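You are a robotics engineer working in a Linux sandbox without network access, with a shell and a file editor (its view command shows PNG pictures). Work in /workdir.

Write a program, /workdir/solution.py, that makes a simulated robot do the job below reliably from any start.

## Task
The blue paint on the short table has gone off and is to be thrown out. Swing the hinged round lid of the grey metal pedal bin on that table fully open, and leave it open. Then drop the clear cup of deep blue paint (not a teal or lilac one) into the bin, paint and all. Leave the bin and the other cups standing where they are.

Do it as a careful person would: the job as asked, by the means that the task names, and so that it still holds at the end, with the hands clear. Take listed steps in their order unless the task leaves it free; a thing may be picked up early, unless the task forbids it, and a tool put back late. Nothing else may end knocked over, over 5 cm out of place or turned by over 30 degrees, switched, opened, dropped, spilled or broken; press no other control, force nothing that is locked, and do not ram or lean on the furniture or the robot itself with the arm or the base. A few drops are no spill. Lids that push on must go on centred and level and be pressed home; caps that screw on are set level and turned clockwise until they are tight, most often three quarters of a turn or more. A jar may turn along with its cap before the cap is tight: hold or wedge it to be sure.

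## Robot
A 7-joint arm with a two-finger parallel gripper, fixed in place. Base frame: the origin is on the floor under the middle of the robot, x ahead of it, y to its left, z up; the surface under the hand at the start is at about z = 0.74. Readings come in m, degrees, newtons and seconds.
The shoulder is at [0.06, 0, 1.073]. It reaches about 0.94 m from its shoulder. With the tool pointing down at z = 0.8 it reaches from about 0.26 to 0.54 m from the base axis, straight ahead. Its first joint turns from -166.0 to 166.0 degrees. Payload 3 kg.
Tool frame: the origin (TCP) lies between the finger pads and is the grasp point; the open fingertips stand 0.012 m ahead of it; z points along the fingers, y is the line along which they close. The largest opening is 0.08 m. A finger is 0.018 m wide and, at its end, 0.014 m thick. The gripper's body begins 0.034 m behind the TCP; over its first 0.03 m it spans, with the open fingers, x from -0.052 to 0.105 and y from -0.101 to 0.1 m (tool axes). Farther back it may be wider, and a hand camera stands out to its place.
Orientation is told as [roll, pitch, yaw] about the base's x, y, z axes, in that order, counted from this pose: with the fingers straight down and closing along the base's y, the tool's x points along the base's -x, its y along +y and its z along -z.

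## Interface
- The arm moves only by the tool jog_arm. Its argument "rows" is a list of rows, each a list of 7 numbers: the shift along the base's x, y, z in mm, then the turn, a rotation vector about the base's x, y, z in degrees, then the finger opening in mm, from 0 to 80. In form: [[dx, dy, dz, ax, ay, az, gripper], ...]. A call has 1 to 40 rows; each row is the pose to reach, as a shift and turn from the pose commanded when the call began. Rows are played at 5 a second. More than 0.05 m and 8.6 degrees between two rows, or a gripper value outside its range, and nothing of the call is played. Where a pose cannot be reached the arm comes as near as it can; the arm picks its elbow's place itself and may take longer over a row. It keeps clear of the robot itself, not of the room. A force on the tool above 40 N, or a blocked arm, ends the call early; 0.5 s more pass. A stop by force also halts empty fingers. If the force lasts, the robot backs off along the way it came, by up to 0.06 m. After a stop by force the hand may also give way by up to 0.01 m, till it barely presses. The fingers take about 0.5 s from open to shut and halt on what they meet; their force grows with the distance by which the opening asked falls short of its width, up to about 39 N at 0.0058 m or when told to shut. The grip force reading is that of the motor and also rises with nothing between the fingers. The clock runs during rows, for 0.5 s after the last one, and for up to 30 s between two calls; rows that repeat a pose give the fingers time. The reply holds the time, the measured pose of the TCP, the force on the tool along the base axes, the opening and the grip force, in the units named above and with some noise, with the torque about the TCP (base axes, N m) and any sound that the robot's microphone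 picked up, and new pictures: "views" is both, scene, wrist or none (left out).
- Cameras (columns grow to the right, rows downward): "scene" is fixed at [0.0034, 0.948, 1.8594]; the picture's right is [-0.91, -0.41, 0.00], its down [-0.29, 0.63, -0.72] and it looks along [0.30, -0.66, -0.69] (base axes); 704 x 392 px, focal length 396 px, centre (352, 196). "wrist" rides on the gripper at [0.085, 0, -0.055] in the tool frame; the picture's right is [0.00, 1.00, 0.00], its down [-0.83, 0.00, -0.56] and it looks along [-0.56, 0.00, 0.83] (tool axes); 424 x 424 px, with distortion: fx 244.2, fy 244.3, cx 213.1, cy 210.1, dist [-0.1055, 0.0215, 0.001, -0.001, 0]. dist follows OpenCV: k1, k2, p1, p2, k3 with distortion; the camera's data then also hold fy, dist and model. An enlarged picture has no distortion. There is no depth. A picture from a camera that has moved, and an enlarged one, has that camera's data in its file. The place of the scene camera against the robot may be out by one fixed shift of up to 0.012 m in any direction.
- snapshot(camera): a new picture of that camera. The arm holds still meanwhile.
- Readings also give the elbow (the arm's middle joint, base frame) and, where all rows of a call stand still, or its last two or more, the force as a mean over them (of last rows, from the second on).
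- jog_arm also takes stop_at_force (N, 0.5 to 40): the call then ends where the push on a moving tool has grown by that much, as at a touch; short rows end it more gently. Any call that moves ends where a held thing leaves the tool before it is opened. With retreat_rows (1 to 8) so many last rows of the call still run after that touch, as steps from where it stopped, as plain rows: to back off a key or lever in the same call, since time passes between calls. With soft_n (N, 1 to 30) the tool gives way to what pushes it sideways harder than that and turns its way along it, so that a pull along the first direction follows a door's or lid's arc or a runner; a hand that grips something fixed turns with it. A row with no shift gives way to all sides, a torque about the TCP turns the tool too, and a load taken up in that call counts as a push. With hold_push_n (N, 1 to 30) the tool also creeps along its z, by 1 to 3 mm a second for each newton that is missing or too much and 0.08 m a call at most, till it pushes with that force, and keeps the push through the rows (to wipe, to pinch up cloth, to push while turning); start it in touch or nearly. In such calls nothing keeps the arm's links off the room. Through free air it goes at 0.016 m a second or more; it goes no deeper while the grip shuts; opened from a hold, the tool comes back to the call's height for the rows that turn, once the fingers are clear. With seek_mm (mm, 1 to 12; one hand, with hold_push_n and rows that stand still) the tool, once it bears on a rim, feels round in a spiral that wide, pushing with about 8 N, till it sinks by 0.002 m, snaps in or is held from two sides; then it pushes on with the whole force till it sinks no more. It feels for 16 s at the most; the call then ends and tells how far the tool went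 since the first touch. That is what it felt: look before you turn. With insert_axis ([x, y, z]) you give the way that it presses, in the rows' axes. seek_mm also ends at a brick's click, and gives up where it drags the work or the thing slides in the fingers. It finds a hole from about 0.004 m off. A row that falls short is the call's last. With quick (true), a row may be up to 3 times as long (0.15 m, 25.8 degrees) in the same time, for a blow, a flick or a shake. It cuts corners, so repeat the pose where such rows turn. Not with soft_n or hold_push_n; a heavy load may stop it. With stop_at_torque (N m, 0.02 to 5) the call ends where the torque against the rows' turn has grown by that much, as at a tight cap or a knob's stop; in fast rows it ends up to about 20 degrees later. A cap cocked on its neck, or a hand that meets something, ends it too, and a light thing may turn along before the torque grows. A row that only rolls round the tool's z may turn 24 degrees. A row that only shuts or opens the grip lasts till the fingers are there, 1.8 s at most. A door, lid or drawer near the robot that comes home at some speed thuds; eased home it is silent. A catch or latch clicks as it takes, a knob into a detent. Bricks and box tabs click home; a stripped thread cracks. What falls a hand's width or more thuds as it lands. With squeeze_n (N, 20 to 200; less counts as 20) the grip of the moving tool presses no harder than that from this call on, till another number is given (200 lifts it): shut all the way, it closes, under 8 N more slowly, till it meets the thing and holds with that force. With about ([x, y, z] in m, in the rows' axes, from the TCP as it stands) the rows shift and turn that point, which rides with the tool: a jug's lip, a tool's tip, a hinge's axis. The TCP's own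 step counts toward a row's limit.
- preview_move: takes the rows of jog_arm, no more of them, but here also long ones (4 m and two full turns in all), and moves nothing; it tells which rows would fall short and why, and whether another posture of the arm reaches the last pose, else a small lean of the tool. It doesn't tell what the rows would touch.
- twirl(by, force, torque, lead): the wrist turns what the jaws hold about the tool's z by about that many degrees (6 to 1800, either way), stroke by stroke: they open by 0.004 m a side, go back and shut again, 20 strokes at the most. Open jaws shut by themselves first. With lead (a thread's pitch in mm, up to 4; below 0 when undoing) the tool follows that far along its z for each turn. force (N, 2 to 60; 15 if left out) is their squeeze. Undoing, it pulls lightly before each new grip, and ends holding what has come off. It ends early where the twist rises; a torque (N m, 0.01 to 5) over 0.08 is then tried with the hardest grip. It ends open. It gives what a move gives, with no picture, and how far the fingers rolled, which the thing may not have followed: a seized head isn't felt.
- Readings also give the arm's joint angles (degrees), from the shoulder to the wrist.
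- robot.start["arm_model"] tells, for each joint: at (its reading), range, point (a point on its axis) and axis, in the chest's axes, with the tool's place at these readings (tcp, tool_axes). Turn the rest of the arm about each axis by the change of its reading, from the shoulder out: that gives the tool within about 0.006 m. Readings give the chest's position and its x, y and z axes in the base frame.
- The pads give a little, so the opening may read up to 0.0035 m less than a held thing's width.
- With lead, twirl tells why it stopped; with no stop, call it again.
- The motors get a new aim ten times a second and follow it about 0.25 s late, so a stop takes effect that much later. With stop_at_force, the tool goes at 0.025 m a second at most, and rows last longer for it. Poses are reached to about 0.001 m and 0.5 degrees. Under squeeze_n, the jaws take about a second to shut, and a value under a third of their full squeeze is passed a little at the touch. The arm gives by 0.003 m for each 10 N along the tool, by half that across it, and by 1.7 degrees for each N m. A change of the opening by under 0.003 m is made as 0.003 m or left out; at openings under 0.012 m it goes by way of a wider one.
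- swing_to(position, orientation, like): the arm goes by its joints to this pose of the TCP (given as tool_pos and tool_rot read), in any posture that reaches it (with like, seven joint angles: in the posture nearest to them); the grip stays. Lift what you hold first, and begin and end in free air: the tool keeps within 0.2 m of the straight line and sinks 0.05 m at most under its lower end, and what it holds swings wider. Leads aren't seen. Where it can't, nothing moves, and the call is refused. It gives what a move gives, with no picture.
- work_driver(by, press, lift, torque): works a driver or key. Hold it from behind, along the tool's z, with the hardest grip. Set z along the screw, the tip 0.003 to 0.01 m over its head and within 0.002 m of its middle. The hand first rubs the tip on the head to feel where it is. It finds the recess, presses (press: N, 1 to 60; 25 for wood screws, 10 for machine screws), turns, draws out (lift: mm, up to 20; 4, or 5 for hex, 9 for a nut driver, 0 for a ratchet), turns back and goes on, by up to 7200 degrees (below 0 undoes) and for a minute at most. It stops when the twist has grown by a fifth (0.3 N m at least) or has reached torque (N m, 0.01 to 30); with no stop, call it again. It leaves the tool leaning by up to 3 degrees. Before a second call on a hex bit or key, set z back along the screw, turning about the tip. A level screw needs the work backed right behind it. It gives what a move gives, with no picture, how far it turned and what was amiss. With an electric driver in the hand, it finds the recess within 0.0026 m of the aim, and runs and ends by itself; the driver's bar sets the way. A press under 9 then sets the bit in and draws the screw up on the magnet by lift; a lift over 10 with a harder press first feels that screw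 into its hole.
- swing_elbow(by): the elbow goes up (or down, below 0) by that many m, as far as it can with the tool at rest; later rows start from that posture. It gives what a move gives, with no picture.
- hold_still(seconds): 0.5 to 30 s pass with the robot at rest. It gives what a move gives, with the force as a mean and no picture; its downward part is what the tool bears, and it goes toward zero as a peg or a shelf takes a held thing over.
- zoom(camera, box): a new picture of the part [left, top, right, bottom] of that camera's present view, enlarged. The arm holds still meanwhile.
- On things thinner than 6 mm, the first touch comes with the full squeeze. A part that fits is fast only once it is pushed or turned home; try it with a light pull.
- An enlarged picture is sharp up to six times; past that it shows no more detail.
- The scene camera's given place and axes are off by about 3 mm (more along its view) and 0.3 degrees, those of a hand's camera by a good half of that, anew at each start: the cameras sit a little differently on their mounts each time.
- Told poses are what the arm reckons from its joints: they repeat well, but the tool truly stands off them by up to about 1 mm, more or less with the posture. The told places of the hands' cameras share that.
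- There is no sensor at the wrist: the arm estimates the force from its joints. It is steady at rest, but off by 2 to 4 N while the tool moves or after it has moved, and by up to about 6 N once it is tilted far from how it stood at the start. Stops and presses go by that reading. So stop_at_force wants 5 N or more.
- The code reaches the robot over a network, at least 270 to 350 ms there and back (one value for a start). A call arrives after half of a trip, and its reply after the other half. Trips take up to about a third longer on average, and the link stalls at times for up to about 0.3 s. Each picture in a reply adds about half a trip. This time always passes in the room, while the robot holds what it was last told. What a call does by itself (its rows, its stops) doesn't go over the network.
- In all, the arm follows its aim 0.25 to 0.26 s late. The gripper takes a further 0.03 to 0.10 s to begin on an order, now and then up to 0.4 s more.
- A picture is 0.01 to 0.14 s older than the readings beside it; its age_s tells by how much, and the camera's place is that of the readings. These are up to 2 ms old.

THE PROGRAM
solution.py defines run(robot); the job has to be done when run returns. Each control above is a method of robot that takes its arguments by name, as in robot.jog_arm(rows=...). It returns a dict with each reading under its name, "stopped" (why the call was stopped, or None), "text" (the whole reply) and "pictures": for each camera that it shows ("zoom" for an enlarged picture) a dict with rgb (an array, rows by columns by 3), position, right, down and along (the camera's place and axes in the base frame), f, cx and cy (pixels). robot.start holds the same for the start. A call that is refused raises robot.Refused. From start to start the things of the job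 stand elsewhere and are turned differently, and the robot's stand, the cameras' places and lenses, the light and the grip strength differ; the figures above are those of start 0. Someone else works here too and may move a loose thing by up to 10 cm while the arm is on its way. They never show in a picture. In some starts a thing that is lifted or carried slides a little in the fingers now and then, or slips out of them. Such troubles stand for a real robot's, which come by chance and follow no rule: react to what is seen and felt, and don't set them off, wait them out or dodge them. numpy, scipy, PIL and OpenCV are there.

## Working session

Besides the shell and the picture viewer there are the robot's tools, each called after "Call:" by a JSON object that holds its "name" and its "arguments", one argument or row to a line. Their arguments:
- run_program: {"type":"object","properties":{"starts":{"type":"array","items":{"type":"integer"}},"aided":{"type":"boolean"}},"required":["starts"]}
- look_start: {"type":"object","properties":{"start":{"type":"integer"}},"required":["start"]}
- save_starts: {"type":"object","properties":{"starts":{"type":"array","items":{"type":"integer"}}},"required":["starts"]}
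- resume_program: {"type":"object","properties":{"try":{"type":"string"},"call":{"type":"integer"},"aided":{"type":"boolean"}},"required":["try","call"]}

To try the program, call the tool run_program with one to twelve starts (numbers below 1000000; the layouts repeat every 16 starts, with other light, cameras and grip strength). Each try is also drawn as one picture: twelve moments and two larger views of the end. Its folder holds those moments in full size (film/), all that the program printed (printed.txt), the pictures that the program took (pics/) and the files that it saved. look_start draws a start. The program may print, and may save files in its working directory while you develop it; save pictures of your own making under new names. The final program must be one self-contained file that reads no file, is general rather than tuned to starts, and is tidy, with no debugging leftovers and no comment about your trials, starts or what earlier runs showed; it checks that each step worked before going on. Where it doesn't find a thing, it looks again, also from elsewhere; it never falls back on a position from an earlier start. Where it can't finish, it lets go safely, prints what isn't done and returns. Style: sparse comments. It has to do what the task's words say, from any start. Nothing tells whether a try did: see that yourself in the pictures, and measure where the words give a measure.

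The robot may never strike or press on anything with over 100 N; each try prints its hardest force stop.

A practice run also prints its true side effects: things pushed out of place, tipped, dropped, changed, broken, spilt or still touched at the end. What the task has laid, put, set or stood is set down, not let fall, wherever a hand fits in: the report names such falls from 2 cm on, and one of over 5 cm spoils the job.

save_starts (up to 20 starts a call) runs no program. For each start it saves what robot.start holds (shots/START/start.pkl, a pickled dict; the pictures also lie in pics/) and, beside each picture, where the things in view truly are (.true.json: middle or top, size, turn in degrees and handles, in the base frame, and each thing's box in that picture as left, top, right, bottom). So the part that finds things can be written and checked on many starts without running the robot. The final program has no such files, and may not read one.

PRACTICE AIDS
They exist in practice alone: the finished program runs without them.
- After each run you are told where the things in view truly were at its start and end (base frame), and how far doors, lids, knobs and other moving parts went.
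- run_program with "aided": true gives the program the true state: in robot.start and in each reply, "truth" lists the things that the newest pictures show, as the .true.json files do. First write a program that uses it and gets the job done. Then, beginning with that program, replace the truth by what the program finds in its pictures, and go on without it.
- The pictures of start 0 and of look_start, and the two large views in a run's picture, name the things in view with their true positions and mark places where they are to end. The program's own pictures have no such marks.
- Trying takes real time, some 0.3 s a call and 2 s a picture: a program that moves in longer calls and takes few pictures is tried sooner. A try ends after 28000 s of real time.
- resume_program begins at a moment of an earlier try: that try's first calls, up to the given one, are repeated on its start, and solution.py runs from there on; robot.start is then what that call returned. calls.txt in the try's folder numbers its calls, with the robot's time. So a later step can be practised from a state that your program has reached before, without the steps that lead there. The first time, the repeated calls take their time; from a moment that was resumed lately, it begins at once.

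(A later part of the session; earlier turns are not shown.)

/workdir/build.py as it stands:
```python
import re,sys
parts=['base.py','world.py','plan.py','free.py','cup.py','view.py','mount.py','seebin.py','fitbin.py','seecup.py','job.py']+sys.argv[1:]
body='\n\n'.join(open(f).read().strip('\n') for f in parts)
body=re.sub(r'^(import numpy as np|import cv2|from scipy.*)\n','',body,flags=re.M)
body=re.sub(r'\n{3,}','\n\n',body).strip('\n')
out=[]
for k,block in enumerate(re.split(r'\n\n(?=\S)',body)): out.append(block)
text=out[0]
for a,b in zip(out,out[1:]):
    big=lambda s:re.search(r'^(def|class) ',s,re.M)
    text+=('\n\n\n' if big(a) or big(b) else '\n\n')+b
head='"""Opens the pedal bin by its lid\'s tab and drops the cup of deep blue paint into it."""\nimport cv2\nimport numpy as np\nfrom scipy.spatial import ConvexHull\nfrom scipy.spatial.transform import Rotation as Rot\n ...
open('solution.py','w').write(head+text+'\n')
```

Call:
{"name": "run_program", "arguments": {
  "starts": [20,21,22,23,24,29,30],
  "aided": true
}}

```text
start 20: the program ran to its end; ended at 132 s after 62 calls; force stops 0; side effects: none; picture: runs/017_start20/film.png
truly, at the start (base frame, m): pedal bin lid middle [0.394, 0.73, 1.103], turned to -0.0 degrees (shut 0.0, open 94.0); paint cup middle [0.228, 0.421, 0.783], turned 5.0 degrees; pedal bin middle [0.395, 0.73, 0.912], turned -91.0 degrees; paper towel middle [0.606, -0.009, 0.914], its own corners [[0.61, -0.109, 0.862], [0.617, 0.09, 0.86], [0.601, 0.09, 0.967], [0.596, -0.107, 0.969]], 27% lying open
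truly, at the end (base frame, m): pedal bin lid middle [0.543, 0.729, 1.214], turned to 94.0 degrees (shut 0.0, open 94.0); paint cup middle [0.406, 0.765, 0.807], turned 71.0 degrees; pedal bin middle [0.396, 0.73, 0.912], turned -90.0 degrees
truly, parts that move: pedal bin lid turns from 0 (shut) to 94 (open) degrees: -0 at the start, -0 to 94 on the way, 94 at the end; pedal turns from 0 (shut) to 6 (open) degrees: -0 at the start, -0 to -0 on the way, -0 at the end
Done: the lid stands open at 94 degrees and the blue cup is in the bin.

start 21: the program ran to its end; ended at 120 s after 52 calls; force stops 0; side effects: none; picture: runs/017_start21/film.png
truly, at the start (base frame, m): pedal bin lid middle [0.411, 0.755, 1.103], turned to -0.0 degrees (shut 0.0, open 94.0); paint cup middle [0.176, 0.611, 0.783], turned -109.0 degrees; pedal bin middle [0.412, 0.754, 0.912], turned -122.0 degrees
truly, at the end (base frame, m): pedal bin lid middle [0.537, 0.675, 1.214], turned to 94.0 degrees (shut 0.0, open 94.0); paint cup middle [0.429, 0.769, 0.807], turned -140.0 degrees; pedal bin middle [0.412, 0.754, 0.912], turned -122.0 degrees
truly, parts that move: pedal bin lid turns from 0 (shut) to 94 (open) degrees: -0 at the start, -0 to 94 on the way, 94 at the end; pedal turns from 0 (shut) to 6 (open) degrees: -0 at the start, -0 to -0 on the way, -0 at the end
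Done: the lid stands open at 93 degrees and the blue cup is in the bin.

start 22: the program ran to its end; ended at 161 s after 75 calls; force stops 0; side effects: none; picture: runs/017_start22/film.png
truly, at the start (base frame, m): pedal bin lid middle [0.407, 0.473, 1.103], turned to -0.0 degrees (shut 0.0, open 94.0); paint cup middle [0.127, 0.435, 0.783], turned 159.0 degrees; pedal bin middle [0.406, 0.473, 0.912], turned 90.0 degrees
truly, at the end (base frame, m): pedal bin lid middle [0.258, 0.473, 1.214], turned to 94.0 degrees (shut 0.0, open 94.0); paint cup middle [0.391, 0.426, 0.791], turned 112.0 degrees; pedal bin middle [0.406, 0.473, 0.912], turned 90.0 degrees
truly, parts that move: pedal bin lid turns from 0 (shut) to 94 (open) degrees: -0 at the start, -0 to 94 on the way, 94 at the end; pedal turns from 0 (shut) to 6 (open) degrees: -0 at the start, -0 to -0 on the way, -0 at the end
Done: the lid stands open at 94 degrees and the blue cup is in the bin.

start 23: the program ran to its end; ended at 110 s after 50 calls; force stops 0; side effects: none; picture: runs/017_start23/film.png
truly, at the start (base frame, m): pedal bin lid middle [0.316, 0.418, 1.103], turned to -0.0 degrees (shut 0.0, open 94.0); paint cup middle [0.083, 0.364, 0.783], turned 129.0 degrees; pedal bin middle [0.317, 0.418, 0.912], turned -85.0 degrees
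truly, at the end (base frame, m): pedal bin lid middle [0.472, 0.427, 1.214], turned to 94.0 degrees (shut 0.0, open 94.0); paint cup middle [0.315, 0.42, 0.807], turned 114.0 degrees; pedal bin middle [0.325, 0.422, 0.912], turned -88.0 degrees
truly, parts that move: pedal bin lid turns from 0 (shut) to 94 (open) degrees: -0 at the start, -0 to 94 on the way, 94 at the end; pedal turns from 0 (shut) to 6 (open) degrees: -0 at the start, -0 to -0 on the way, -0 at the end
Done: the lid stands open at 94 degrees and the blue cup is in the bin.

start 24: the program ran to its end; ended at 130 s after 45 calls; force stops 0; side effects: none; picture: runs/017_start24/film.png
truly, at the start (base frame, m): pedal bin lid middle [0.463, 0.53, 1.103], turned to -0.0 degrees (shut 0.0, open 94.0); paint cup middle [0.212, 0.574, 0.783], turned 89.0 degrees; pedal bin middle [0.462, 0.53, 0.912], turned 74.0 degrees
truly, at the end (base frame, m): pedal bin lid middle [0.32, 0.572, 1.214], turned to 94.0 degrees (shut 0.0, open 94.0); paint cup middle [0.212, 0.573, 0.783], turned 90.0 degrees; pedal bin middle [0.462, 0.53, 0.912], turned 74.0 degrees; paint cup middle [0.198, 0.696, 0.783], turned -135.0 degrees; paint cup middle [0.096, 0.651, 0.783], turned -15.0 degrees; paint cup middle [0.039, 0.559, 0.783], turned -51.0 degrees; paint cup middle [0.026, 0.629, 0.783], turned 52.0 degrees; paint cup middle [0.022, 0.698, 0.783], turned 104.0 degrees; paint cup middle [-0.046, 0.538, 0.783], turned 56.0 degrees; paint cup middle [-0.045, 0.654, 0.783], turned -73.0 degrees; paint cup middle [0.0, 0.396, 0.783], turned 0.0 degrees; paint cup middle [-0.1, 0.416, 0.783], turned 0.0 degrees
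truly, parts that move: pedal bin lid turns from 0 (shut) to 94 (open) degrees: -0 at the start, -0 to 94 on the way, 94 at the end; pedal turns from 0 (shut) to 6 (open) degrees: -0 at the start, -0 to -0 on the way, -0 at the end
Not finished: the blue cup is not in the bin (did not see the bin's open mouth under the cup).

start 29: the program ran to its end; ended at 110 s after 48 calls; force stops 0; side effects: none; picture: runs/017_start29/film.png
truly, at the start (base frame, m): pedal bin lid middle [0.337, 0.711, 1.103], turned to -0.0 degrees (shut 0.0, open 94.0); paint cup middle [0.031, 0.428, 0.783], turned 135.0 degrees; pedal bin middle [0.338, 0.711, 0.912], turned -98.0 degrees
truly, at the end (base frame, m): pedal bin lid middle [0.484, 0.69, 1.214], turned to 94.0 degrees (shut 0.0, open 94.0); paint cup middle [0.343, 0.712, 0.807], turned 98.0 degrees; pedal bin middle [0.338, 0.711, 0.912], turned -98.0 degrees
truly, parts that move: pedal bin lid turns from 0 (shut) to 94 (open) degrees: -0 at the start, -0 to 94 on the way, 94 at the end; pedal turns from 0 (shut) to 6 (open) degrees: -0 at the start, -0 to -0 on the way, -0 at the end
Done: the lid stands open at 94 degrees and the blue cup is in the bin.

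start 30: the program ran to its end; ended at 175 s after 75 calls; force stops 0; side effects: none; picture: runs/017_start30/film.png
truly, at the start (base frame, m): pedal bin lid middle [0.41, 0.436, 1.103], turned to -0.0 degrees (shut 0.0, open 94.0); paint cup middle [0.108, 0.378, 0.783], turned 149.0 degrees; pedal bin middle [0.411, 0.436, 0.912], turned -110.0 degrees
truly, at the end (base frame, m): pedal bin lid middle [0.55, 0.386, 1.214], turned to 94.0 degrees (shut 0.0, open 94.0); paint cup middle [0.409, 0.417, 0.807], turned 152.0 degrees; pedal bin middle [0.411, 0.436, 0.912], turned -110.0 degrees
truly, parts that move: pedal bin lid turns from 0 (shut) to 94 (open) degrees: -0 at the start, -0 to 94 on the way, 94 at the end; pedal turns from 0 (shut) to 6 (open) degrees: -0 at the start, -0 to -0 on the way, -0 at the end
Done: the lid stands open at 94 degrees and the blue cup is in the bin.
```

```bash
cd /workdir && python3 build.py && wc -l solution.py && ls runs | tail -20 && for s in 20 21 22 23 24 29 30; do echo "== $s"; cat runs/017_start$s/dbg.txt 2>/dev/null | head -40; done
```

```text
1060 solution.py
015_start100
015_start101
015_start102
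016_start103
016_start104
016_start105
016_start106
016_start107
016_start108
016_start109
016_start110
016_start111
016_start112
017_start20
017_start21
017_start22
017_start23
017_start24
017_start29
017_start30
== 20
scenario 4 ['binside', 'cupfar']
5.7 look  None None 0.0799
5.7 find_shut_bin None (array([0.394, 0.671]), array([179.2,   0. ])) None 0.0799
18.1 lift_lid None (array([0.394, 0.671]), array([179.2,   0. ])) None 0.0
24.0 look  (array([0.394, 0.671]), array([179.2,   0. ])) None 0.0795
28.7 look  None None 0.0795
28.7 find_shut_bin None (array([0.395, 0.731]), array([179.,   0.])) None 0.0795
28.7 measure_lid None (array([0.395, 0.731]), array([179.,   0.])) None 0.0795
70.4 lift_lid None (array([0.395, 0.731]), array([179.,  94.])) None 0.0
75.6 look  (array([0.395, 0.731]), array([179.,  94.])) None 0.0799
75.6 measure_lid None (array([0.395, 0.731]), array([179.3,  94. ])) None 0.0799
80.3 look  (array([0.395, 0.731]), array([179.3,  94. ])) None 0.0799
80.3 measure_cup [0.228075 0.420925] (array([0.395, 0.731]), array([179.3,  94. ])) None 0.0799
80.3 find_cup  (array([0.395, 0.731]), array([179.3,  94. ])) None 0.0799
85.4 measure_cup None (array([0.395, 0.731]), array([179.3,  94. ])) None 0.0799
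88.9 take_cup None (array([0.395, 0.731]), array([179.3,  94. ])) None 0.0799
90.6 look  (array([0.395, 0.731]), array([179.3,  94. ])) None 0.0799
90.6 measure_cup [0.228075 0.420675] (array([0.395, 0.731]), array([179.3,  94. ])) None 0.0799
90.6 find_cup  (array([0.395, 0.731]), array([179.3,  94. ])) None 0.0799
95.4 measure_cup [0.228075 0.421425] (array([0.395, 0.731]), array([179.3,  94. ])) None 0.0799
106.4 carry True (array([0.395, 0.731]), array([179.3,  94. ])) None 0.0578
106.4 take_cup [0.     0.     0.0205] (array([0.395, 0.731]), array([179.3,  94. ])) None 0.0578
117.4 carry True (array([0.395, 0.731]), array([179.3,  94. ])) None 0.0561
126.1 drop_cup True (array([0.395, 0.731]), array([179.3,  94. ])) None 0.0799
128.0 look  (array([0.395, 0.731]), array([179.3,  94. ])) None 0.0799
128.0 cup_in_bin True (array([0.395, 0.731]), array([179.3,  94. ])) None 0.0799
130.6 look  (array([0.395, 0.731]), array([179.3,  94. ])) None 0.0799
130.6 measure_lid None (array([0.394, 0.731]), array([179.1,  94. ])) None 0.0799
== 21
scenario 5 ['short', 'cupnear']
3.5 look  None None 0.08
3.5 find_shut_bin None (array([0.411, 0.755]), array([147.5,   0. ])) None 0.08
45.2 lift_lid None (array([0.411, 0.755]), array([147.5,  94. ])) None 0.0
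50.3 look  (array([0.411, 0.755]), array([147.5,  94. ])) None 0.0796
50.3 measure_lid None (array([0.411, 0.757]), array([147.8,  90.2])) None 0.0796
69.2 lift_lid None (array([0.411, 0.757]), array([147.8,  94. ])) None 0.0
73.7 look  (array([0.411, 0.757]), array([147.8,  94. ])) None 0.08
73.7 measure_lid None (array([0.409, 0.756]), array([146.9,  93.2])) None 0.08
77.6 look  (array([0.409, 0.756]), array([146.9,  93.2])) None 0.08
77.6 measure_cup [0.1755   0.612825] (array([0.409, 0.756]), array([146.9,  93.2])) None 0.08
77.6 find_cup  (array([0.409, 0.756]), array([146.9,  93.2])) None 0.08
82.6 measure_cup [0.17575  0.613325] (array([0.409, 0.756]), array([146.9,  93.2])) None 0.08
93.8 carry True (array([0.409, 0.756]), array([146.9,  93.2])) None 0.0573
93.8 take_cup [0.     0.     0.0205] (array([0.409, 0.756]), array([146.9,  93.2])) None 0.0573
104.1 carry True (array([0.409, 0.756]), array([146.9,  93.2])) None 0.0573
113.0 drop_cup True (array([0.409, 0.756]), array([146.9,  93.2])) None 0.08
115.5 look  (array([0.409, 0.756]), array([146.9,  93.2])) None 0.08
115.5 cup_in_bin True (array([0.409, 0.756]), array([146.9,  93.2])) None 0.08
118.5 look  (array([0.409, 0.756]), array([146.9,  93.2])) None 0.08
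118.5 measure_lid None (array([0.409, 0.757]), array([147.1,  93.4])) None 0.08
== 22
scenario 6 ['slip', 'short']
3.1 look  None None 0.0802
3.1 find_shut_bin None (array([0.407, 0.474]), array([0., 0.])) None 0.0802
40.8 lift_lid None (array([0.407, 0.474]), array([ 0., 94.])) None 0.0
48.6 look  (array([0.407, 0.474]), array([ 0., 94.])) None 0.0802
48.6 measure_lid None (array([0.407, 0.471]), array([-0.3, 89.2])) None 0.0802
67.7 lift_lid None (array([0.407, 0.471]), array([-0.3, 94. ])) None 0.0
72.0 look  (array([0.407, 0.471]), array([-0.3, 94. ])) None 0.0794
72.0 measure_lid None (array([0.407, 0.472]), array([-0. , 93.4])) None 0.0794
82.2 look  (array([0.407, 0.472]), array([-0. , 93.4])) None 0.0794
82.2 measure_cup [0.127975 0.433475] (array([0.407, 0.472]), array([-0. , 93.4])) None 0.0794
82.2 find_cup  (array([0.407, 0.472]), array([-0. , 93.4])) None 0.0794
87.1 measure_cup [0.128225 0.434475] (array([0.407, 0.472]), array([-0. , 93.4])) None 0.0794
104.0 carry False (array([0.407, 0.472]), array([-0. , 93.4])) None 0.0
106.4 take_cup None (array([0.407, 0.472]), array([-0. , 93.4])) None 0.0
114.8 look  (array([0.407, 0.472]), array([-0. , 93.4])) None 0.0802
114.8 measure_cup [0.129725 0.431725] (array([0.407, 0.472]), array([-0. , 93.4])) None 0.0802
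114.8 find_cup  (array([0.407, 0.472]), array([-0. , 93.4])) None 0.0802
119.6 measure_cup [0.129975 0.432725] (array([0.407, 0.472]), array([-0. , 93.4])) None 0.0802
131.1 carry True (array([0.407, 0.472]), array([-0. , 93.4])) None 0.0566
131.1 take_cup [0.     0.     0.0205] (array([0.407, 0.472]), array([-0. , 93.4])) None 0.0566
146.0 carry True (array([0.407, 0.472]), array([-0. , 93.4])) None 0.0562
154.0 drop_cup True (array([0.407, 0.472]), array([-0. , 93.4])) None 0.0802
156.9 look  (array([0.407, 0.472]), array([-0. , 93.4])) None 0.0802
156.9 cup_in_bin True (array([0.407, 0.472]), array([-0. , 93.4])) None 0.0802
159.5 look  (array([0.407, 0.472]), array([-0. , 93.4])) None 0.0802
159.5 measure_lid None (array([0.407, 0.471]), array([-0.3, 93.7])) None 0.0802
== 23
scenario 7 ['binnear', 'mouthoff']
8.9 look  None None 0.08
8.9 find_shut_bin None (array([0.336, 0.42 ]), array([184.8,   0. ])) None 0.08
49.2 lift_lid None (array([0.336, 0.42 ]), array([184.8,  94. ])) None 0.0
53.7 look  (array([0.336, 0.42 ]), array([184.8,  94. ])) None 0.08
53.7 measure_lid None (array([0.322, 0.421]), array([181.9,  94. ])) None 0.08
58.4 look  (array([0.322, 0.421]), array([181.9,  94. ])) None 0.08
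58.4 measure_cup [0.08295631 0.36318116] (array([0.322, 0.421]), array([181.9,  94. ])) None 0.08
58.4 find_cup  (array([0.322, 0.421]), array([181.9,  94. ])) None 0.08
67.8 measure_cup [0.08520631 0.36343116] (array([0.322, 0.421]), array([181.9,  94. ])) None 0.08
78.8 carry True (array([0.322, 0.421]), array([181.9,  94. ])) None 0.0583
78.8 take_cup [-3.96648205e-03  2.84494650e-19  2.01126085e-02] (array([0.322, 0.421]), array([181.9,  94. ])) None 0.0583
88.1 carry True (array([0.352, 0.381]), array([181.9,  94. ])) None 0.0583
95.5 carry True (array([0.327, 0.421]), array([181.9,  94. ])) None 0.0583
104.3 drop_cup True (array([0.327, 0.421]), array([181.9,  94. ])) None 0.08
106.0 look  (array([0.327, 0.421]), array([181.9,  94. ])) None 0.08
106.0 cup_in_bin True (array([0.327, 0.421]), array([181.9,  94. ])) None 0.08
108.9 look  (array([0.327, 0.421]), array([181.9,  94. ])) None 0.08
108.9 measure_lid None (array([0.325, 0.422]), array([181.9,  94. ])) None 0.08
== 24
scenario 8 ['giveup']
3.7 look  None None 0.0799
3.7 find_shut_bin None (array([0.461, 0.531]), array([344.2,   0. ])) None 0.0799
44.1 lift_lid None (array([0.461, 0.531]), array([344.2,  94. ])) None 0.0
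53.6 look  (array([0.461, 0.531]), array([344.2,  94. ])) None 0.0799
53.6 measure_lid None (array([0.463, 0.531]), array([343.9,  94. ])) None 0.0799
65.3 look  (array([0.463, 0.531]), array([343.9,  94. ])) None 0.0799
65.3 measure_cup [0.213275 0.57435 ] (array([0.463, 0.531]), array([343.9,  94. ])) None 0.0799
65.3 find_cup  (array([0.463, 0.531]), array([343.9,  94. ])) None 0.0799
78.2 measure_cup [0.210775 0.57335 ] (array([0.463, 0.531]), array([343.9,  94. ])) None 0.0799
90.1 carry True (array([0.463, 0.531]), array([343.9,  94. ])) None 0.0581
90.1 take_cup [2.32704607e-03 8.89045781e-21 2.03674951e-02] (array([0.463, 0.531]), array([343.9,  94. ])) None 0.0581
105.5 carry True (array([0.463, 0.531]), array([343.9,  94. ])) None 0.0581
130.0 let_go None (array([0.463, 0.531]), array([343.9,  94. ])) None 0.0799
== 29
scenario 13 ['blind']
4.8 look  None None 0.0799
13.2 look  None None 0.0799
13.2 find_shut_bin None (array([0.339, 0.713]), array([172.,   0.])) None 0.0799
55.2 lift_lid None (array([0.339, 0.713]), array([172.,  94.])) None 0.0
60.1 look  (array([0.339, 0.713]), array([172.,  94.])) None 0.0799
60.1 measure_lid None (array([0.338, 0.713]), array([171.3,  93.3])) None 0.0799
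64.4 look  (array([0.338, 0.713]), array([171.3,  93.3])) None 0.0799
67.7 look  (array([0.338, 0.713]), array([171.3,  93.3])) None 0.0799
67.7 measure_cup [0.03055 0.42885] (array([0.338, 0.713]), array([171.3,  93.3])) None 0.0799
67.7 find_cup  (array([0.338, 0.713]), array([171.3,  93.3])) None 0.0799
73.1 measure_cup [0.03105 0.4296 ] (array([0.338, 0.713]), array([171.3,  93.3])) None 0.0799
84.3 carry True (array([0.338, 0.713]), array([171.3,  93.3])) None 0.0578
84.3 take_cup [0.     0.     0.0205] (array([0.338, 0.713]), array([171.3,  93.3])) None 0.0578
94.9 carry True (array([0.338, 0.713]), array([171.3,  93.3])) None 0.0578
104.7 drop_cup True (array([0.338, 0.713]), array([171.3,  93.3])) None 0.0799
106.4 look  (array([0.338, 0.713]), array([171.3,  93.3])) None 0.0799
106.4 cup_in_bin True (array([0.338, 0.713]), array([171.3,  93.3])) None 0.0799
109.2 look  (array([0.338, 0.713]), array([171.3,  93.3])) None 0.0799
109.2 measure_lid None (array([0.338, 0.713]), array([171.4,  94. ])) None 0.0799
== 30
scenario 14 ['binfar', 'slip']
3.8 look  None None 0.08
3.8 find_shut_bin None (array([0.397, 0.441]), array([160.2,   0. ])) None 0.08
44.1 lift_lid None (array([0.397, 0.441]), array([160.2,  94. ])) None 0.0
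50.3 look  (array([0.397, 0.441]), array([160.2,  94. ])) None 0.08
55.2 look  None None 0.08
55.2 find_shut_bin None (array([0.411, 0.437]), array([160.2,   0. ])) None 0.08
55.2 measure_lid None (array([0.411, 0.437]), array([160.2,   0. ])) None 0.08
95.2 lift_lid None (array([0.411, 0.437]), array([160.2,  94. ])) None 0.0
99.7 look  (array([0.411, 0.437]), array([160.2,  94. ])) None 0.08
99.7 measure_lid None (array([0.41 , 0.437]), array([160.2,  92.6])) None 0.08
103.8 look  (array([0.41 , 0.437]), array([160.2,  92.6])) None 0.08
103.8 measure_cup [0.107725 0.37955 ] (array([0.41 , 0.437]), array([160.2,  92.6])) None 0.08
103.8 find_cup  (array([0.41 , 0.437]), array([160.2,  92.6])) None 0.08
109.1 measure_cup [0.109225 0.3793  ] (array([0.41 , 0.437]), array([160.2,  92.6])) None 0.08
126.3 carry False (array([0.41 , 0.437]), array([160.2,  92.6])) None 0.0
128.8 take_cup None (array([0.41 , 0.437]), array([160.2,  92.6])) None 0.0
132.7 look  (array([0.41 , 0.437]), array([160.2,  92.6])) None 0.0796
132.7 measure_cup [0.108725 0.3793  ] (array([0.41 , 0.437]), array([160.2,  92.6])) None 0.0796
132.7 find_cup  (array([0.41 , 0.437]), array([160.2,  92.6])) None 0.0796
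137.8 measure_cup [0.110225 0.3788  ] (array([0.41 , 0.437]), array([160.2,  92.6])) None 0.0796
149.0 carry True (array([0.41 , 0.437]), array([160.2,  92.6])) None 0.0566
149.0 take_cup [-0.00098349  0.          0.02047639] (array([0.41 , 0.437]), array([160.2,  92.6])) None 0.0566
159.3 carry True (array([0.41 , 0.437]), array([160.2,  92.6])) None 0.0566
168.4 drop_cup True (array([0.41 , 0.437]), array([160.2,  92.6])) None 0.0796
170.8 look  (array([0.41 , 0.437]), array([160.2,  92.6])) None 0.0796
170.8 cup_in_bin True (array([0.41 , 0.437]), array([160.2,  92.6])) None 0.0796
173.4 look  (array([0.41 , 0.437]), array([160.2,  92.6])) None 0.0796
173.4 measure_lid None (array([0.411, 0.437]), array([160.2,  93.9])) None 0.0796
```

```bash
cd /workdir && sed -n 1,400p solution.py
```

```text
"""Opens the pedal bin by its lid's tab and drops the cup of deep blue paint into it."""
import cv2
import numpy as np
from scipy.spatial import ConvexHull
from scipy.spatial.transform import Rotation as Rot

DOWN = np.diag([-1.0, 1.0, -1.0])
UP = np.array([0.0, 0.0, 1.0])


def unit(v):
    v = np.asarray(v, float)
    return v / np.linalg.norm(v, axis=-1, keepdims=True)


def to_matrix(rpy):
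    return Rot.from_euler('xyz', rpy, degrees=True).as_matrix() @ DOWN


def to_rpy(R):
    return Rot.from_matrix(R @ DOWN).as_euler('xyz', degrees=True)


def frame(z, y):
    z = unit(z)
    y = unit(y - z * (y * z).sum(-1, keepdims=True))
    return np.stack([np.cross(y, z), y, z], -1)


class Chain:
    def __init__(self, start):
        m = start['arm_model']
        o, A = np.array(start['chest position']), np.array(start['chest axes']).T
        self.at = np.radians(m['at'])
        self.lo, self.hi = np.radians(m['range']).T
        self.point = np.array(m['point']) @ A.T + o
        self.axis = unit(np.array(m['axis']) @ A.T)
        self.tcp = A @ m['tcp'] + o
        self.R = Rot.from_matrix(A @ np.array(m['tool_axes']).T).as_matrix()
        self.K = np.array([np.cross(np.eye(3), a) for a in self.axis])

    def fk(self, q):
        d = np.asarray(q) - self.at
        R = np.broadcast_to(np.eye(3), d.shape[:-1] + (3, 3))
        t = np.zeros(d.shape[:-1] + (3,))
        pts, axes = [], []
        for j in range(7):
            pts.append(R @ self.point[j] + t)
            axes.append(R @ self.axis[j])
            a = d[..., j, None, None]
            R = R @ (np.eye(3) + np.sin(a) * self.K[j] + (1 - np.cos(a)) * (self.K[j] @ self.K[j]))
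            t = pts[-1] - R @ self.point[j]
        return R @ self.tcp + t, R @ self.R, np.stack(pts, -2), np.stack(axes, -2)

    def ik(self, p, R, q, steps=30):
        """Least-motion solution from q, and by how much it misses; with R None only the place counts."""
        q = np.array(q, float)
        for _ in range(steps):
            t, Q, pts, axes = self.fk(q)
            e, J = p - t, np.cross(axes, t[..., None, :] - pts)
            if R is not None:
                w = Rot.from_matrix(R @ np.swapaxes(Q, -1, -2)).as_rotvec()
                e, J = np.concatenate([e, 0.3 * w], -1), np.concatenate([J, 0.3 * axes], -1)
            dq = (J @ np.linalg.solve(np.swapaxes(J, -1, -2) @ J + 3e-4 * np.eye(e.shape[-1]), e[..., None]))[..., 0]
            dq *= np.minimum(1, 0.5 / (np.abs(dq).max(-1, keepdims=True) + 1e-9))
            q = np.clip(q + dq, self.lo + 0.03, self.hi - 0.03)
        return q, np.linalg.norm(e, axis=-1)


class Arm:
    def __init__(self, robot):
        self.robot = robot
        self.chain = Chain(robot.start)
        self.grip = 80.0
        self.read(robot.start)

    def read(self, r):
        self.last = r
        self.p, self.R = np.array(r['tool_pos']), to_matrix(r['tool_rot'])
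        self.q = np.radians(r['joint angles'])
        return r

    def rows(self, poses, step, turn):
        out, p0, R0 = [], self.p, self.R
        for p, R in poses:
            w = Rot.from_matrix(R @ R0.T).as_rotvec()
            n = max(1, int(np.ceil(max(np.linalg.norm(p - p0) / step, np.degrees(np.linalg.norm(w)) / turn))))
            for k in range(1, n + 1):
                out.append((p0 + (p - p0) * k / n, Rot.from_rotvec(w * k / n).as_matrix() @ R0))
            p0, R0 = p, R
        return out

    def move(self, poses, step=0.03, turn=6.0, **kw):
        todo = self.rows(poses, step, turn)
        while todo:
            part, todo = todo[:40], todo[40:]
            rows = [[*map(float, (p - self.p) * 1000), *map(float, Rot.from_matrix(R @ self.R.T).as_rotvec(degrees=True)), float(self.grip)] for p, R in part]
            r = self.read(self.robot.jog_arm(rows=rows, **kw))
            if r['stopped']:
                break
        return self.last

    def set_grip(self, opening, **kw):
        if opening != self.grip:
            self.grip = opening
            self.move([(self.p, self.R)] * 5, **kw)

    def near(self, p, distance):
        return np.linalg.norm(self.p - p) < distance

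    def swing(self, q):
        p, R = self.chain.fk(q)[:2]
        return self.read(self.robot.swing_to(position=p.tolist(), orientation=to_rpy(R).tolist(), like=np.degrees(q).tolist()))


# The bin, in m. Lid coordinates run from the hinge: outward, along the hinge, normal.
BIN_R, BIN_H, BIN_WALL = 0.125, 0.345, 0.012
HINGE_BACK, HINGE_UP = 0.126, 0.004
LID_UNDER, LID_TOP, LID_OPEN = -0.004, 0.031, np.radians(94)
TAB_END, TAB_HALF, TAB_THICK = 0.271, 0.036, 0.005
TABLE = 0.74


class Bin:
    def __init__(self, x, y, yaw, angle=0.0):
        self.xy, self.yaw, self.angle = np.array([x, y]), yaw, angle
        self.top = TABLE + BIN_H
        self.front = np.array([np.cos(yaw), np.sin(yaw), 0.0])
        self.hinge = np.array([x, y, self.top + HINGE_UP]) - HINGE_BACK * self.front

    def axes(self, angle):
        out = self.front * np.cos(angle) + UP * np.sin(angle)
        side = np.cross(UP, self.front)
        return np.column_stack([out, side, np.cross(out, side)])

    def body_distance(self, X, hollow=False):
        out = np.linalg.norm(X[..., :2] - self.xy, axis=-1) - BIN_R
        return corner(np.maximum(out, -BIN_WALL - out) if hollow else out, X[..., 2] - self.top)

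    def lid_distances(self, X, angle):
        r, s, n = np.moveaxis((X - self.hinge) @ self.axes(angle), -1, 0)
        disc = corner(np.hypot(r - HINGE_BACK, s) - BIN_R, np.maximum(n - LID_TOP, LID_UNDER - n))
        flat = corner(np.maximum(r - TAB_END, 0.24 - r), np.abs(s) - TAB_HALF)
        return disc, corner(flat, np.maximum(n - TAB_THICK, -n))

    def distance(self, X, angle=None, hollow=False):
        disc, tab = self.lid_distances(X, self.angle if angle is None else angle)
        return np.minimum(self.body_distance(X, hollow), np.minimum(disc, tab))


class UnseenBin:
    """Stands for the bin as an obstacle while it may be anywhere round the robot."""

    def distance(self, X):
        return corner(0.33 - np.linalg.norm(X[..., :2], axis=-1), X[..., 2] - TABLE - BIN_H - LID_TOP)


def corner(a, b):
    """Signed distance to the region where both a and b are negative."""
    return np.hypot(np.maximum(a, 0), np.maximum(b, 0)) + np.minimum(np.maximum(a, b), 0)


def segment_distance(X, a, b):
    d = b - a
    t = np.clip(((X - a) * d).sum(-1) / (d * d).sum(-1), 0, 1)
    return np.linalg.norm(X - a - t[..., None] * d, axis=-1)


# Balls (x, y, z, radius) that cover the hand, in tool axes.
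HAND = np.array([[x, y, -0.055, 0.022] for x in (-0.006, 0.006) for y in np.linspace(-0.084, 0.084, 7)]
                + [[0, y, -0.095, 0.033] for y in np.linspace(-0.075, 0.075, 5)]
                + [[-0.033, 0, -0.058, 0.03], [0.085, 0, -0.062, 0.035], [0.05, 0, -0.075, 0.028],
                   [0, 0, -0.125, 0.07], [0, 0, -0.19, 0.055], [0, 0, -0.24, 0.052]])
POLE = np.array([[-0.16, 0.17, 0.7], [-0.16, 0.17, 1.55]])
HEAD = np.array([[-0.135, 0.12, 1.565], [-0.135, 0.23, 1.565]])


def arm_balls(t, R, pts, axes):
    shoulder, elbow, wrist = pts[..., 1, :], pts[..., 3, :], pts[..., 4, :]
    upper, bend, fore, side = (axes[..., j, :] for j in (2, 3, 4, 5))
    links = [(shoulder + 0.15 * upper, 0.068), (shoulder + 0.24 * upper, 0.068),
             (elbow + 0.055 * bend, 0.068), (elbow - 0.055 * bend, 0.068),
             (wrist - 0.30 * fore, 0.062), (wrist - 0.23 * fore, 0.06),
             (wrist - 0.15 * fore + 0.06 * side, 0.05), (wrist - 0.08 * fore + 0.08 * side, 0.045),
             (wrist + 0.075 * side, 0.058), (wrist, 0.058)]
    hand = t[..., None, :] + HAND[:, :3] @ np.swapaxes(R, -1, -2)
    X = np.concatenate([np.stack([c for c, _ in links], -2), hand], -2)
    return X, np.concatenate([[r for _, r in links], HAND[:, 3]])


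def self_gap(X, r, pts):
    stand = np.minimum(segment_distance(X, *POLE) - 0.03, segment_distance(X, *HEAD) - 0.085) - r
    shoulder, elbow = pts[..., 1, None, :], pts[..., 2, None, :]
    far = X[..., 8:, :]
    own = np.minimum(segment_distance(far, shoulder, shoulder - 0.4 * UP) - 0.125,
                     segment_distance(far, shoulder, elbow) - 0.07) - r[8:]
    return np.minimum(stand.min(-1), own.min(-1))


def finger_points():
    """Points on the outline of the shut fingers, in tool axes, the tip's first."""
    out = []
    for z in (0.012, 0.007, 0.002, -0.003, -0.008, -0.014, -0.02, -0.027):
        x, y = np.interp(z, [-0.034, 0.012], [0.0105, 0.009]), np.interp(z, [-0.034, -0.006, 0.012], [0.027, 0.018, 0.013])
        out += [[a * x, b * y, z] for a in (-1, 0, 1) for b in (-1, -0.5, 0, 0.5, 1) if abs(a) == 1 or abs(b) == 1 or z > 0.01]
    return np.array(out)


FINGERS = finger_points()
ARM_FLOOR = 0.98


def short(value, wanted):
    """Cost of a margin that is less than wanted: 1 where it is nil."""
    return np.maximum(1 - value / wanted, 0) ** 2


def posture_cost(chain, q, F):
    X, r = arm_balls(*F)
    limits = np.minimum(q - chain.lo, chain.hi - q).min(-1)
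    cost = short(self_gap(X, r, F[2]), 0.05) + short(limits, 0.3)
    cost += short(q[..., 3] - np.radians(30), 0.3) + short(np.radians(160) - q[..., 5], 0.25)
    J = np.concatenate([np.cross(F[3], F[0][..., None, :] - F[2]), 0.3 * F[3]], -1)
    cost += short(np.sqrt(np.abs(np.linalg.eigvalsh(np.swapaxes(J, -1, -2) @ J)[..., 0])), 0.05)
    return cost, X, r


def under_tab(bin_, angle, R, side):
    """Where the tool must be for its shut fingers to bear the tab, and how far the lid would sink were they 7 mm off."""
    A = bin_.axes(angle)
    r, s, n = np.moveaxis((FINGERS - FINGERS[7]) @ np.swapaxes(A.T @ R, -1, -2), -1, 0)
    s = s + side[..., None]
    tip = slice(0, 39)
    out = (HINGE_BACK + np.sqrt((BIN_R + 0.006) ** 2 - s[..., tip] ** 2) - r[..., tip]).max(-1)
    beyond = corner(r + out[..., None] - TAB_END, np.abs(s) - TAB_HALF)
    touch = (n - 2 * np.maximum(beyond, 0)).max(-1)
    sink = touch - (n - 2 * np.maximum(beyond + 0.007, 0)).max(-1)
    return bin_.hinge + np.stack([out, side, -touch], -1) @ A.T - R @ FINGERS[7], sink


def lift_path(bin_, R0, turn, side):
    """Poses of the tool as (place, axes, lid angle, sink); sink is None where the fingers are off the tab."""
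    path = []
    for angle in np.linspace(bin_.angle, LID_OPEN, 13):
        u = (angle - bin_.angle) / LID_OPEN
        R = Rot.from_rotvec(turn * u).as_matrix() @ R0
        p, sink = under_tab(bin_, angle, R, side[..., 0] * (1 - u) + side[..., 1] * u)
        path.append((p, R, angle, sink))
    low, off = path[0][0] - 0.016 * bin_.axes(bin_.angle)[:, 2], p - 0.02 * bin_.axes(LID_OPEN)[:, 2]
    way_in = [(low - back * R0[..., 2], R0, bin_.angle, None) for back in (0.075, 0.02, 0)]
    return way_in + path + [(off - back * R[..., 2], R, LID_OPEN, None) for back in (0, 0.075)]


def lift_cost(chain, bin_, q, path):
    total, first = 0.0, None
    for p, R, angle, sink in path:
        before = q
        q, miss = chain.ik(p, R, q, steps=8 if first is None else 3)
        F = chain.fk(q)
        cost, X, r = posture_cost(chain, q, F)
        gap = bin_.distance(X, angle) - r
        cost += short(gap[:, :10].min(-1), 0.06) + short(gap[:, 10:].min(-1), 0.018)
        cost += short((X[..., 2] - r).min(-1) - ARM_FLOOR + 0.02, 0.03) + (miss / 0.01) ** 2
        tips = p[:, None] + FINGERS @ np.swapaxes(R, -1, -2)
        disc, tab = bin_.lid_distances(tips, angle)
        cost += short(np.minimum(disc, bin_.body_distance(tips)).min(-1), 0.005)
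        cost += short(tab.min(-1), 0.009) if sink is None else short(0.014 - sink, 0.009)
        if first is None:
            first = q
        else:
            cost += 0.1 * ((q - before) ** 2).sum(-1)
        total = total + cost + 3 * np.maximum(cost - 0.3, 0)
    return total, first


def plan_lift(chain, bin_, q_now, rng):
    """Searches the hand's attitude and the arm's posture for lifting the lid by its tab."""
    A = bin_.axes(bin_.angle)
    tab = bin_.hinge + 0.26 * A[:, 0]
    q = rng.uniform(chain.lo + 0.3, chain.hi - 0.3, (4000, 7))
    q[:, 0] = np.arctan2(tab[1], tab[0]) + rng.normal(0, 0.7, len(q))
    q[:, 2] = rng.normal(0, 0.8, len(q))
    q, _ = chain.ik(tab, None, q, steps=8)
    R = chain.fk(q)[1]
    out, _, up = (R[:, :, 2] @ A).T
    fit = (out < 0.25) & (up > -0.9) & (up < 0.25 + 0.6 * np.sin(bin_.angle))
    q = q[fit]
    side = rng.uniform(-0.025, 0.025, (len(q), 1)).repeat(2, 1)
    turn = np.zeros((len(q), 3))
    cost, q = lift_cost(chain, bin_, q, lift_path(bin_, R[fit], turn, side)[2:4])
    genes = np.hstack([q, turn, side])[np.argsort(cost)[:100]].repeat(3, 0)
    spread = np.array([0.15] * 7 + [0.35] * 3 + [0.008] * 2)
    genes[:, 7:] += rng.normal(0, 1, (len(genes), 5)) * spread[7:] * 1.5
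    for k in range(9):
        genes[:, 10:] = np.clip(genes[:, 10:], -0.028, 0.028)
        path = lift_path(bin_, chain.fk(genes[:, :7])[1], genes[:, 7:10], genes[:, 10:])
        cost, genes[:, :7] = lift_cost(chain, bin_, genes[:, :7], path)
        cost += 0.01 * ((genes[:, :7] - q_now) ** 2).sum(-1)
        order = np.argsort(cost)
        best = genes[order[:30]]
        genes = np.vstack([best, best.repeat(7, 0) + rng.normal(0, 0.8 ** k, (210, 12)) * spread * (rng.random((210, 12)) < 0.5)])
    q, turn, side = np.split(best[0], [7, 10])
    return cost[order[0]], (q, [pose[:2] for pose in lift_path(bin_, chain.fk(q)[1], turn, side)])


JAWS = np.array([[0, y, -0.008, 0.024] for y in (-0.045, 0, 0.045)])


def room_gap(chain, q, bin_):
    """The arm's least distance from the bin, from itself and from the level that the tables' things reach."""
    F = chain.fk(q)
    X, r = arm_balls(*F)
    gap = self_gap(X, r, F[2]) + 0.01
    X = np.concatenate([X, F[0][..., None, :] + JAWS[:, :3] @ np.swapaxes(F[1], -1, -2)], -2)
    r = np.concatenate([r, JAWS[:, 3]])
    gap = np.minimum(gap, (X[..., 2] - r).min(-1) - ARM_FLOOR + 0.03)
    return np.minimum(gap, (bin_.distance(X) - r).min(-1))


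def line_cost(chain, a, b, bin_):
    u = np.linspace(0, 1, 16)[:, None, None]
    gap = room_gap(chain, a + (b - a) * u, bin_)
    wanted = np.minimum(0.05, np.minimum(gap[0], gap[-1]).clip(0.01) + 0.15 * np.minimum(u, 1 - u)[..., 0])
    return short(gap, wanted)[1:-1].max(0)


def plan_swing(chain, a, b, bin_, rng):
    """Postures to pass on the way from a to b, or None."""
    if line_cost(chain, a[None], b[None], bin_)[0] < 0.05:
        return [b]
    best, best_cost = np.array([a + (b - a) / 3, b + (a - b) / 3]), np.inf
    for spread in (0.5, 0.5, 0.35, 0.25, 0.15, 0.1):
        via = best + spread * (rng.normal(0, 0.8, (120, 1, 7)) + rng.normal(0, 0.5, (120, 2, 7)))
        via = np.clip(via, chain.lo + 0.2, chain.hi - 0.2)
        legs = [(a[None], via[:, 0]), (via[:, 0], via[:, 1]), (via[:, 1], b[None])]
        risk = sum(line_cost(chain, p, q, bin_) for p, q in legs) + short(room_gap(chain, via, bin_).min(1), 0.05)
        risk += 0.1 * short(via[..., 3].min(1) - np.radians(35), 0.4)
        cost = risk + 0.02 * sum(np.linalg.norm(p - q, axis=-1) for p, q in legs)
        k = np.argmin(cost)
        if cost[k] < best_cost:
            best, best_cost, best_risk = via[k], cost[k], risk[k]
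    return [*best, b] if best_risk < 0.3 else None


def split_swing(chain, a, b):
    """Cuts a swing into parts along which the tool keeps near its straight line."""
    p = chain.fk(a + (b - a) * np.linspace(0, 1, 12)[:, None])[0]
    if segment_distance(p, p[0], p[-1] + 1e-6).max() < 0.12 and p[:, 2].min() > min(p[0, 2], p[-1, 2]) - 0.03:
        return [b]
    return split_swing(chain, a, (a + b) / 2) + split_swing(chain, (a + b) / 2, b)


def plan_look(chain, lens, q_now, target, distance, bin_, rng, way=-UP):
    """Postures from which the hand camera sees the target clear of the fingers, looking as nearly along way as it can."""
    n = 400
    view = unit(way + rng.normal(0, 1, (n, 3)) * rng.uniform(0, 0.4, (n, 1)))
    place, ray = lens
    R = Rot.from_rotvec(view * rng.uniform(-np.pi, np.pi, (n, 1))).as_matrix() @ frame(view, np.array([0.6, 0.8, 0.0])) @ frame(ray, np.array([0, 1.0, 0])).T
    q = np.tile(np.radians([0, 0, 0, 80, 0, 100, 0.0]), (n, 1))
    q[:, 0] = np.arctan2(target[1], target[0] - 0.06)
    q[:, 6] = rng.uniform(chain.lo[6], chain.hi[6], n)
    q[::3] = q_now
    q, miss = chain.ik(target - distance * view - R @ place, R, q, steps=14)
    gap = room_gap(chain, q, bin_)
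    cost = posture_cost(chain, q, chain.fk(q))[0] + short(gap, 0.06) + (miss / 0.01) ** 2
    cost += 2 * ((view - way) ** 2).sum(-1) + 0.01 * ((q - q_now) ** 2).sum(-1) + 0.02 * q[:, 2] ** 2
    return [q[k] for k in np.argsort(cost) if gap[k] > 0.025][:4]


CUP_R, CUP_H = 0.033, 0.085
HOVER, HIGH = 0.07, 1.03
UNSAFE = 100


def grasp_path(xy, yaw, lean, slant):
    """Poses from well above the cup down to the grip under its rim; lean is about the line of the jaws."""
    R = Rot.from_euler('yz', np.stack([lean, yaw], -1)).as_matrix() @ DOWN
    depth = np.minimum(0.022, (0.028 - CUP_R * np.abs(np.sin(lean))) / np.cos(lean))
    grip = np.array([*xy, TABLE + CUP_H]) - depth[..., None] * UP
    hover = grip - HOVER * R[..., 2]
    high = hover + (HIGH - hover[..., 2:]) * UP + slant
    return [(high, R), ((high + hover) / 2, R), (hover, R), (grip, R), (grip + 0.09 * UP, R)]


def plan_grasp(chain, bin_, xy, others, q_now, rng):
    n = 500
    yaw = rng.uniform(-np.pi, np.pi, n)
    lean = rng.uniform(-0.4, 0.4, n) * (rng.random(n) < 0.6)
    slant = rng.normal(0, 0.05, (n, 3)) * [1, 1, 0] * (rng.random((n, 1)) < 0.5)
    q = np.tile(np.radians([0, 20, 0, 100, 0, 80, 0.0]), (n, 1))
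    swivel = rng.normal(0, 0.3, n)
    bearing = np.arctan2(xy[1], xy[0] - 0.06)
    q[:, 0], q[:, 2] = bearing - swivel, swivel
    q[:, 6] = (bearing - yaw - chain.lo[6]) % (2 * np.pi) + chain.lo[6]
    total, first = 2 * lean ** 2 + 10 * (slant ** 2).sum(-1), None
    path = grasp_path(xy, yaw, lean, slant)
    for p, R in path:
        q, miss = chain.ik(p, R, q, steps=15 if first is None else 5)
        first = q if first is None else first
        cost, X, r = posture_cost(chain, q, chain.fk(q))
```

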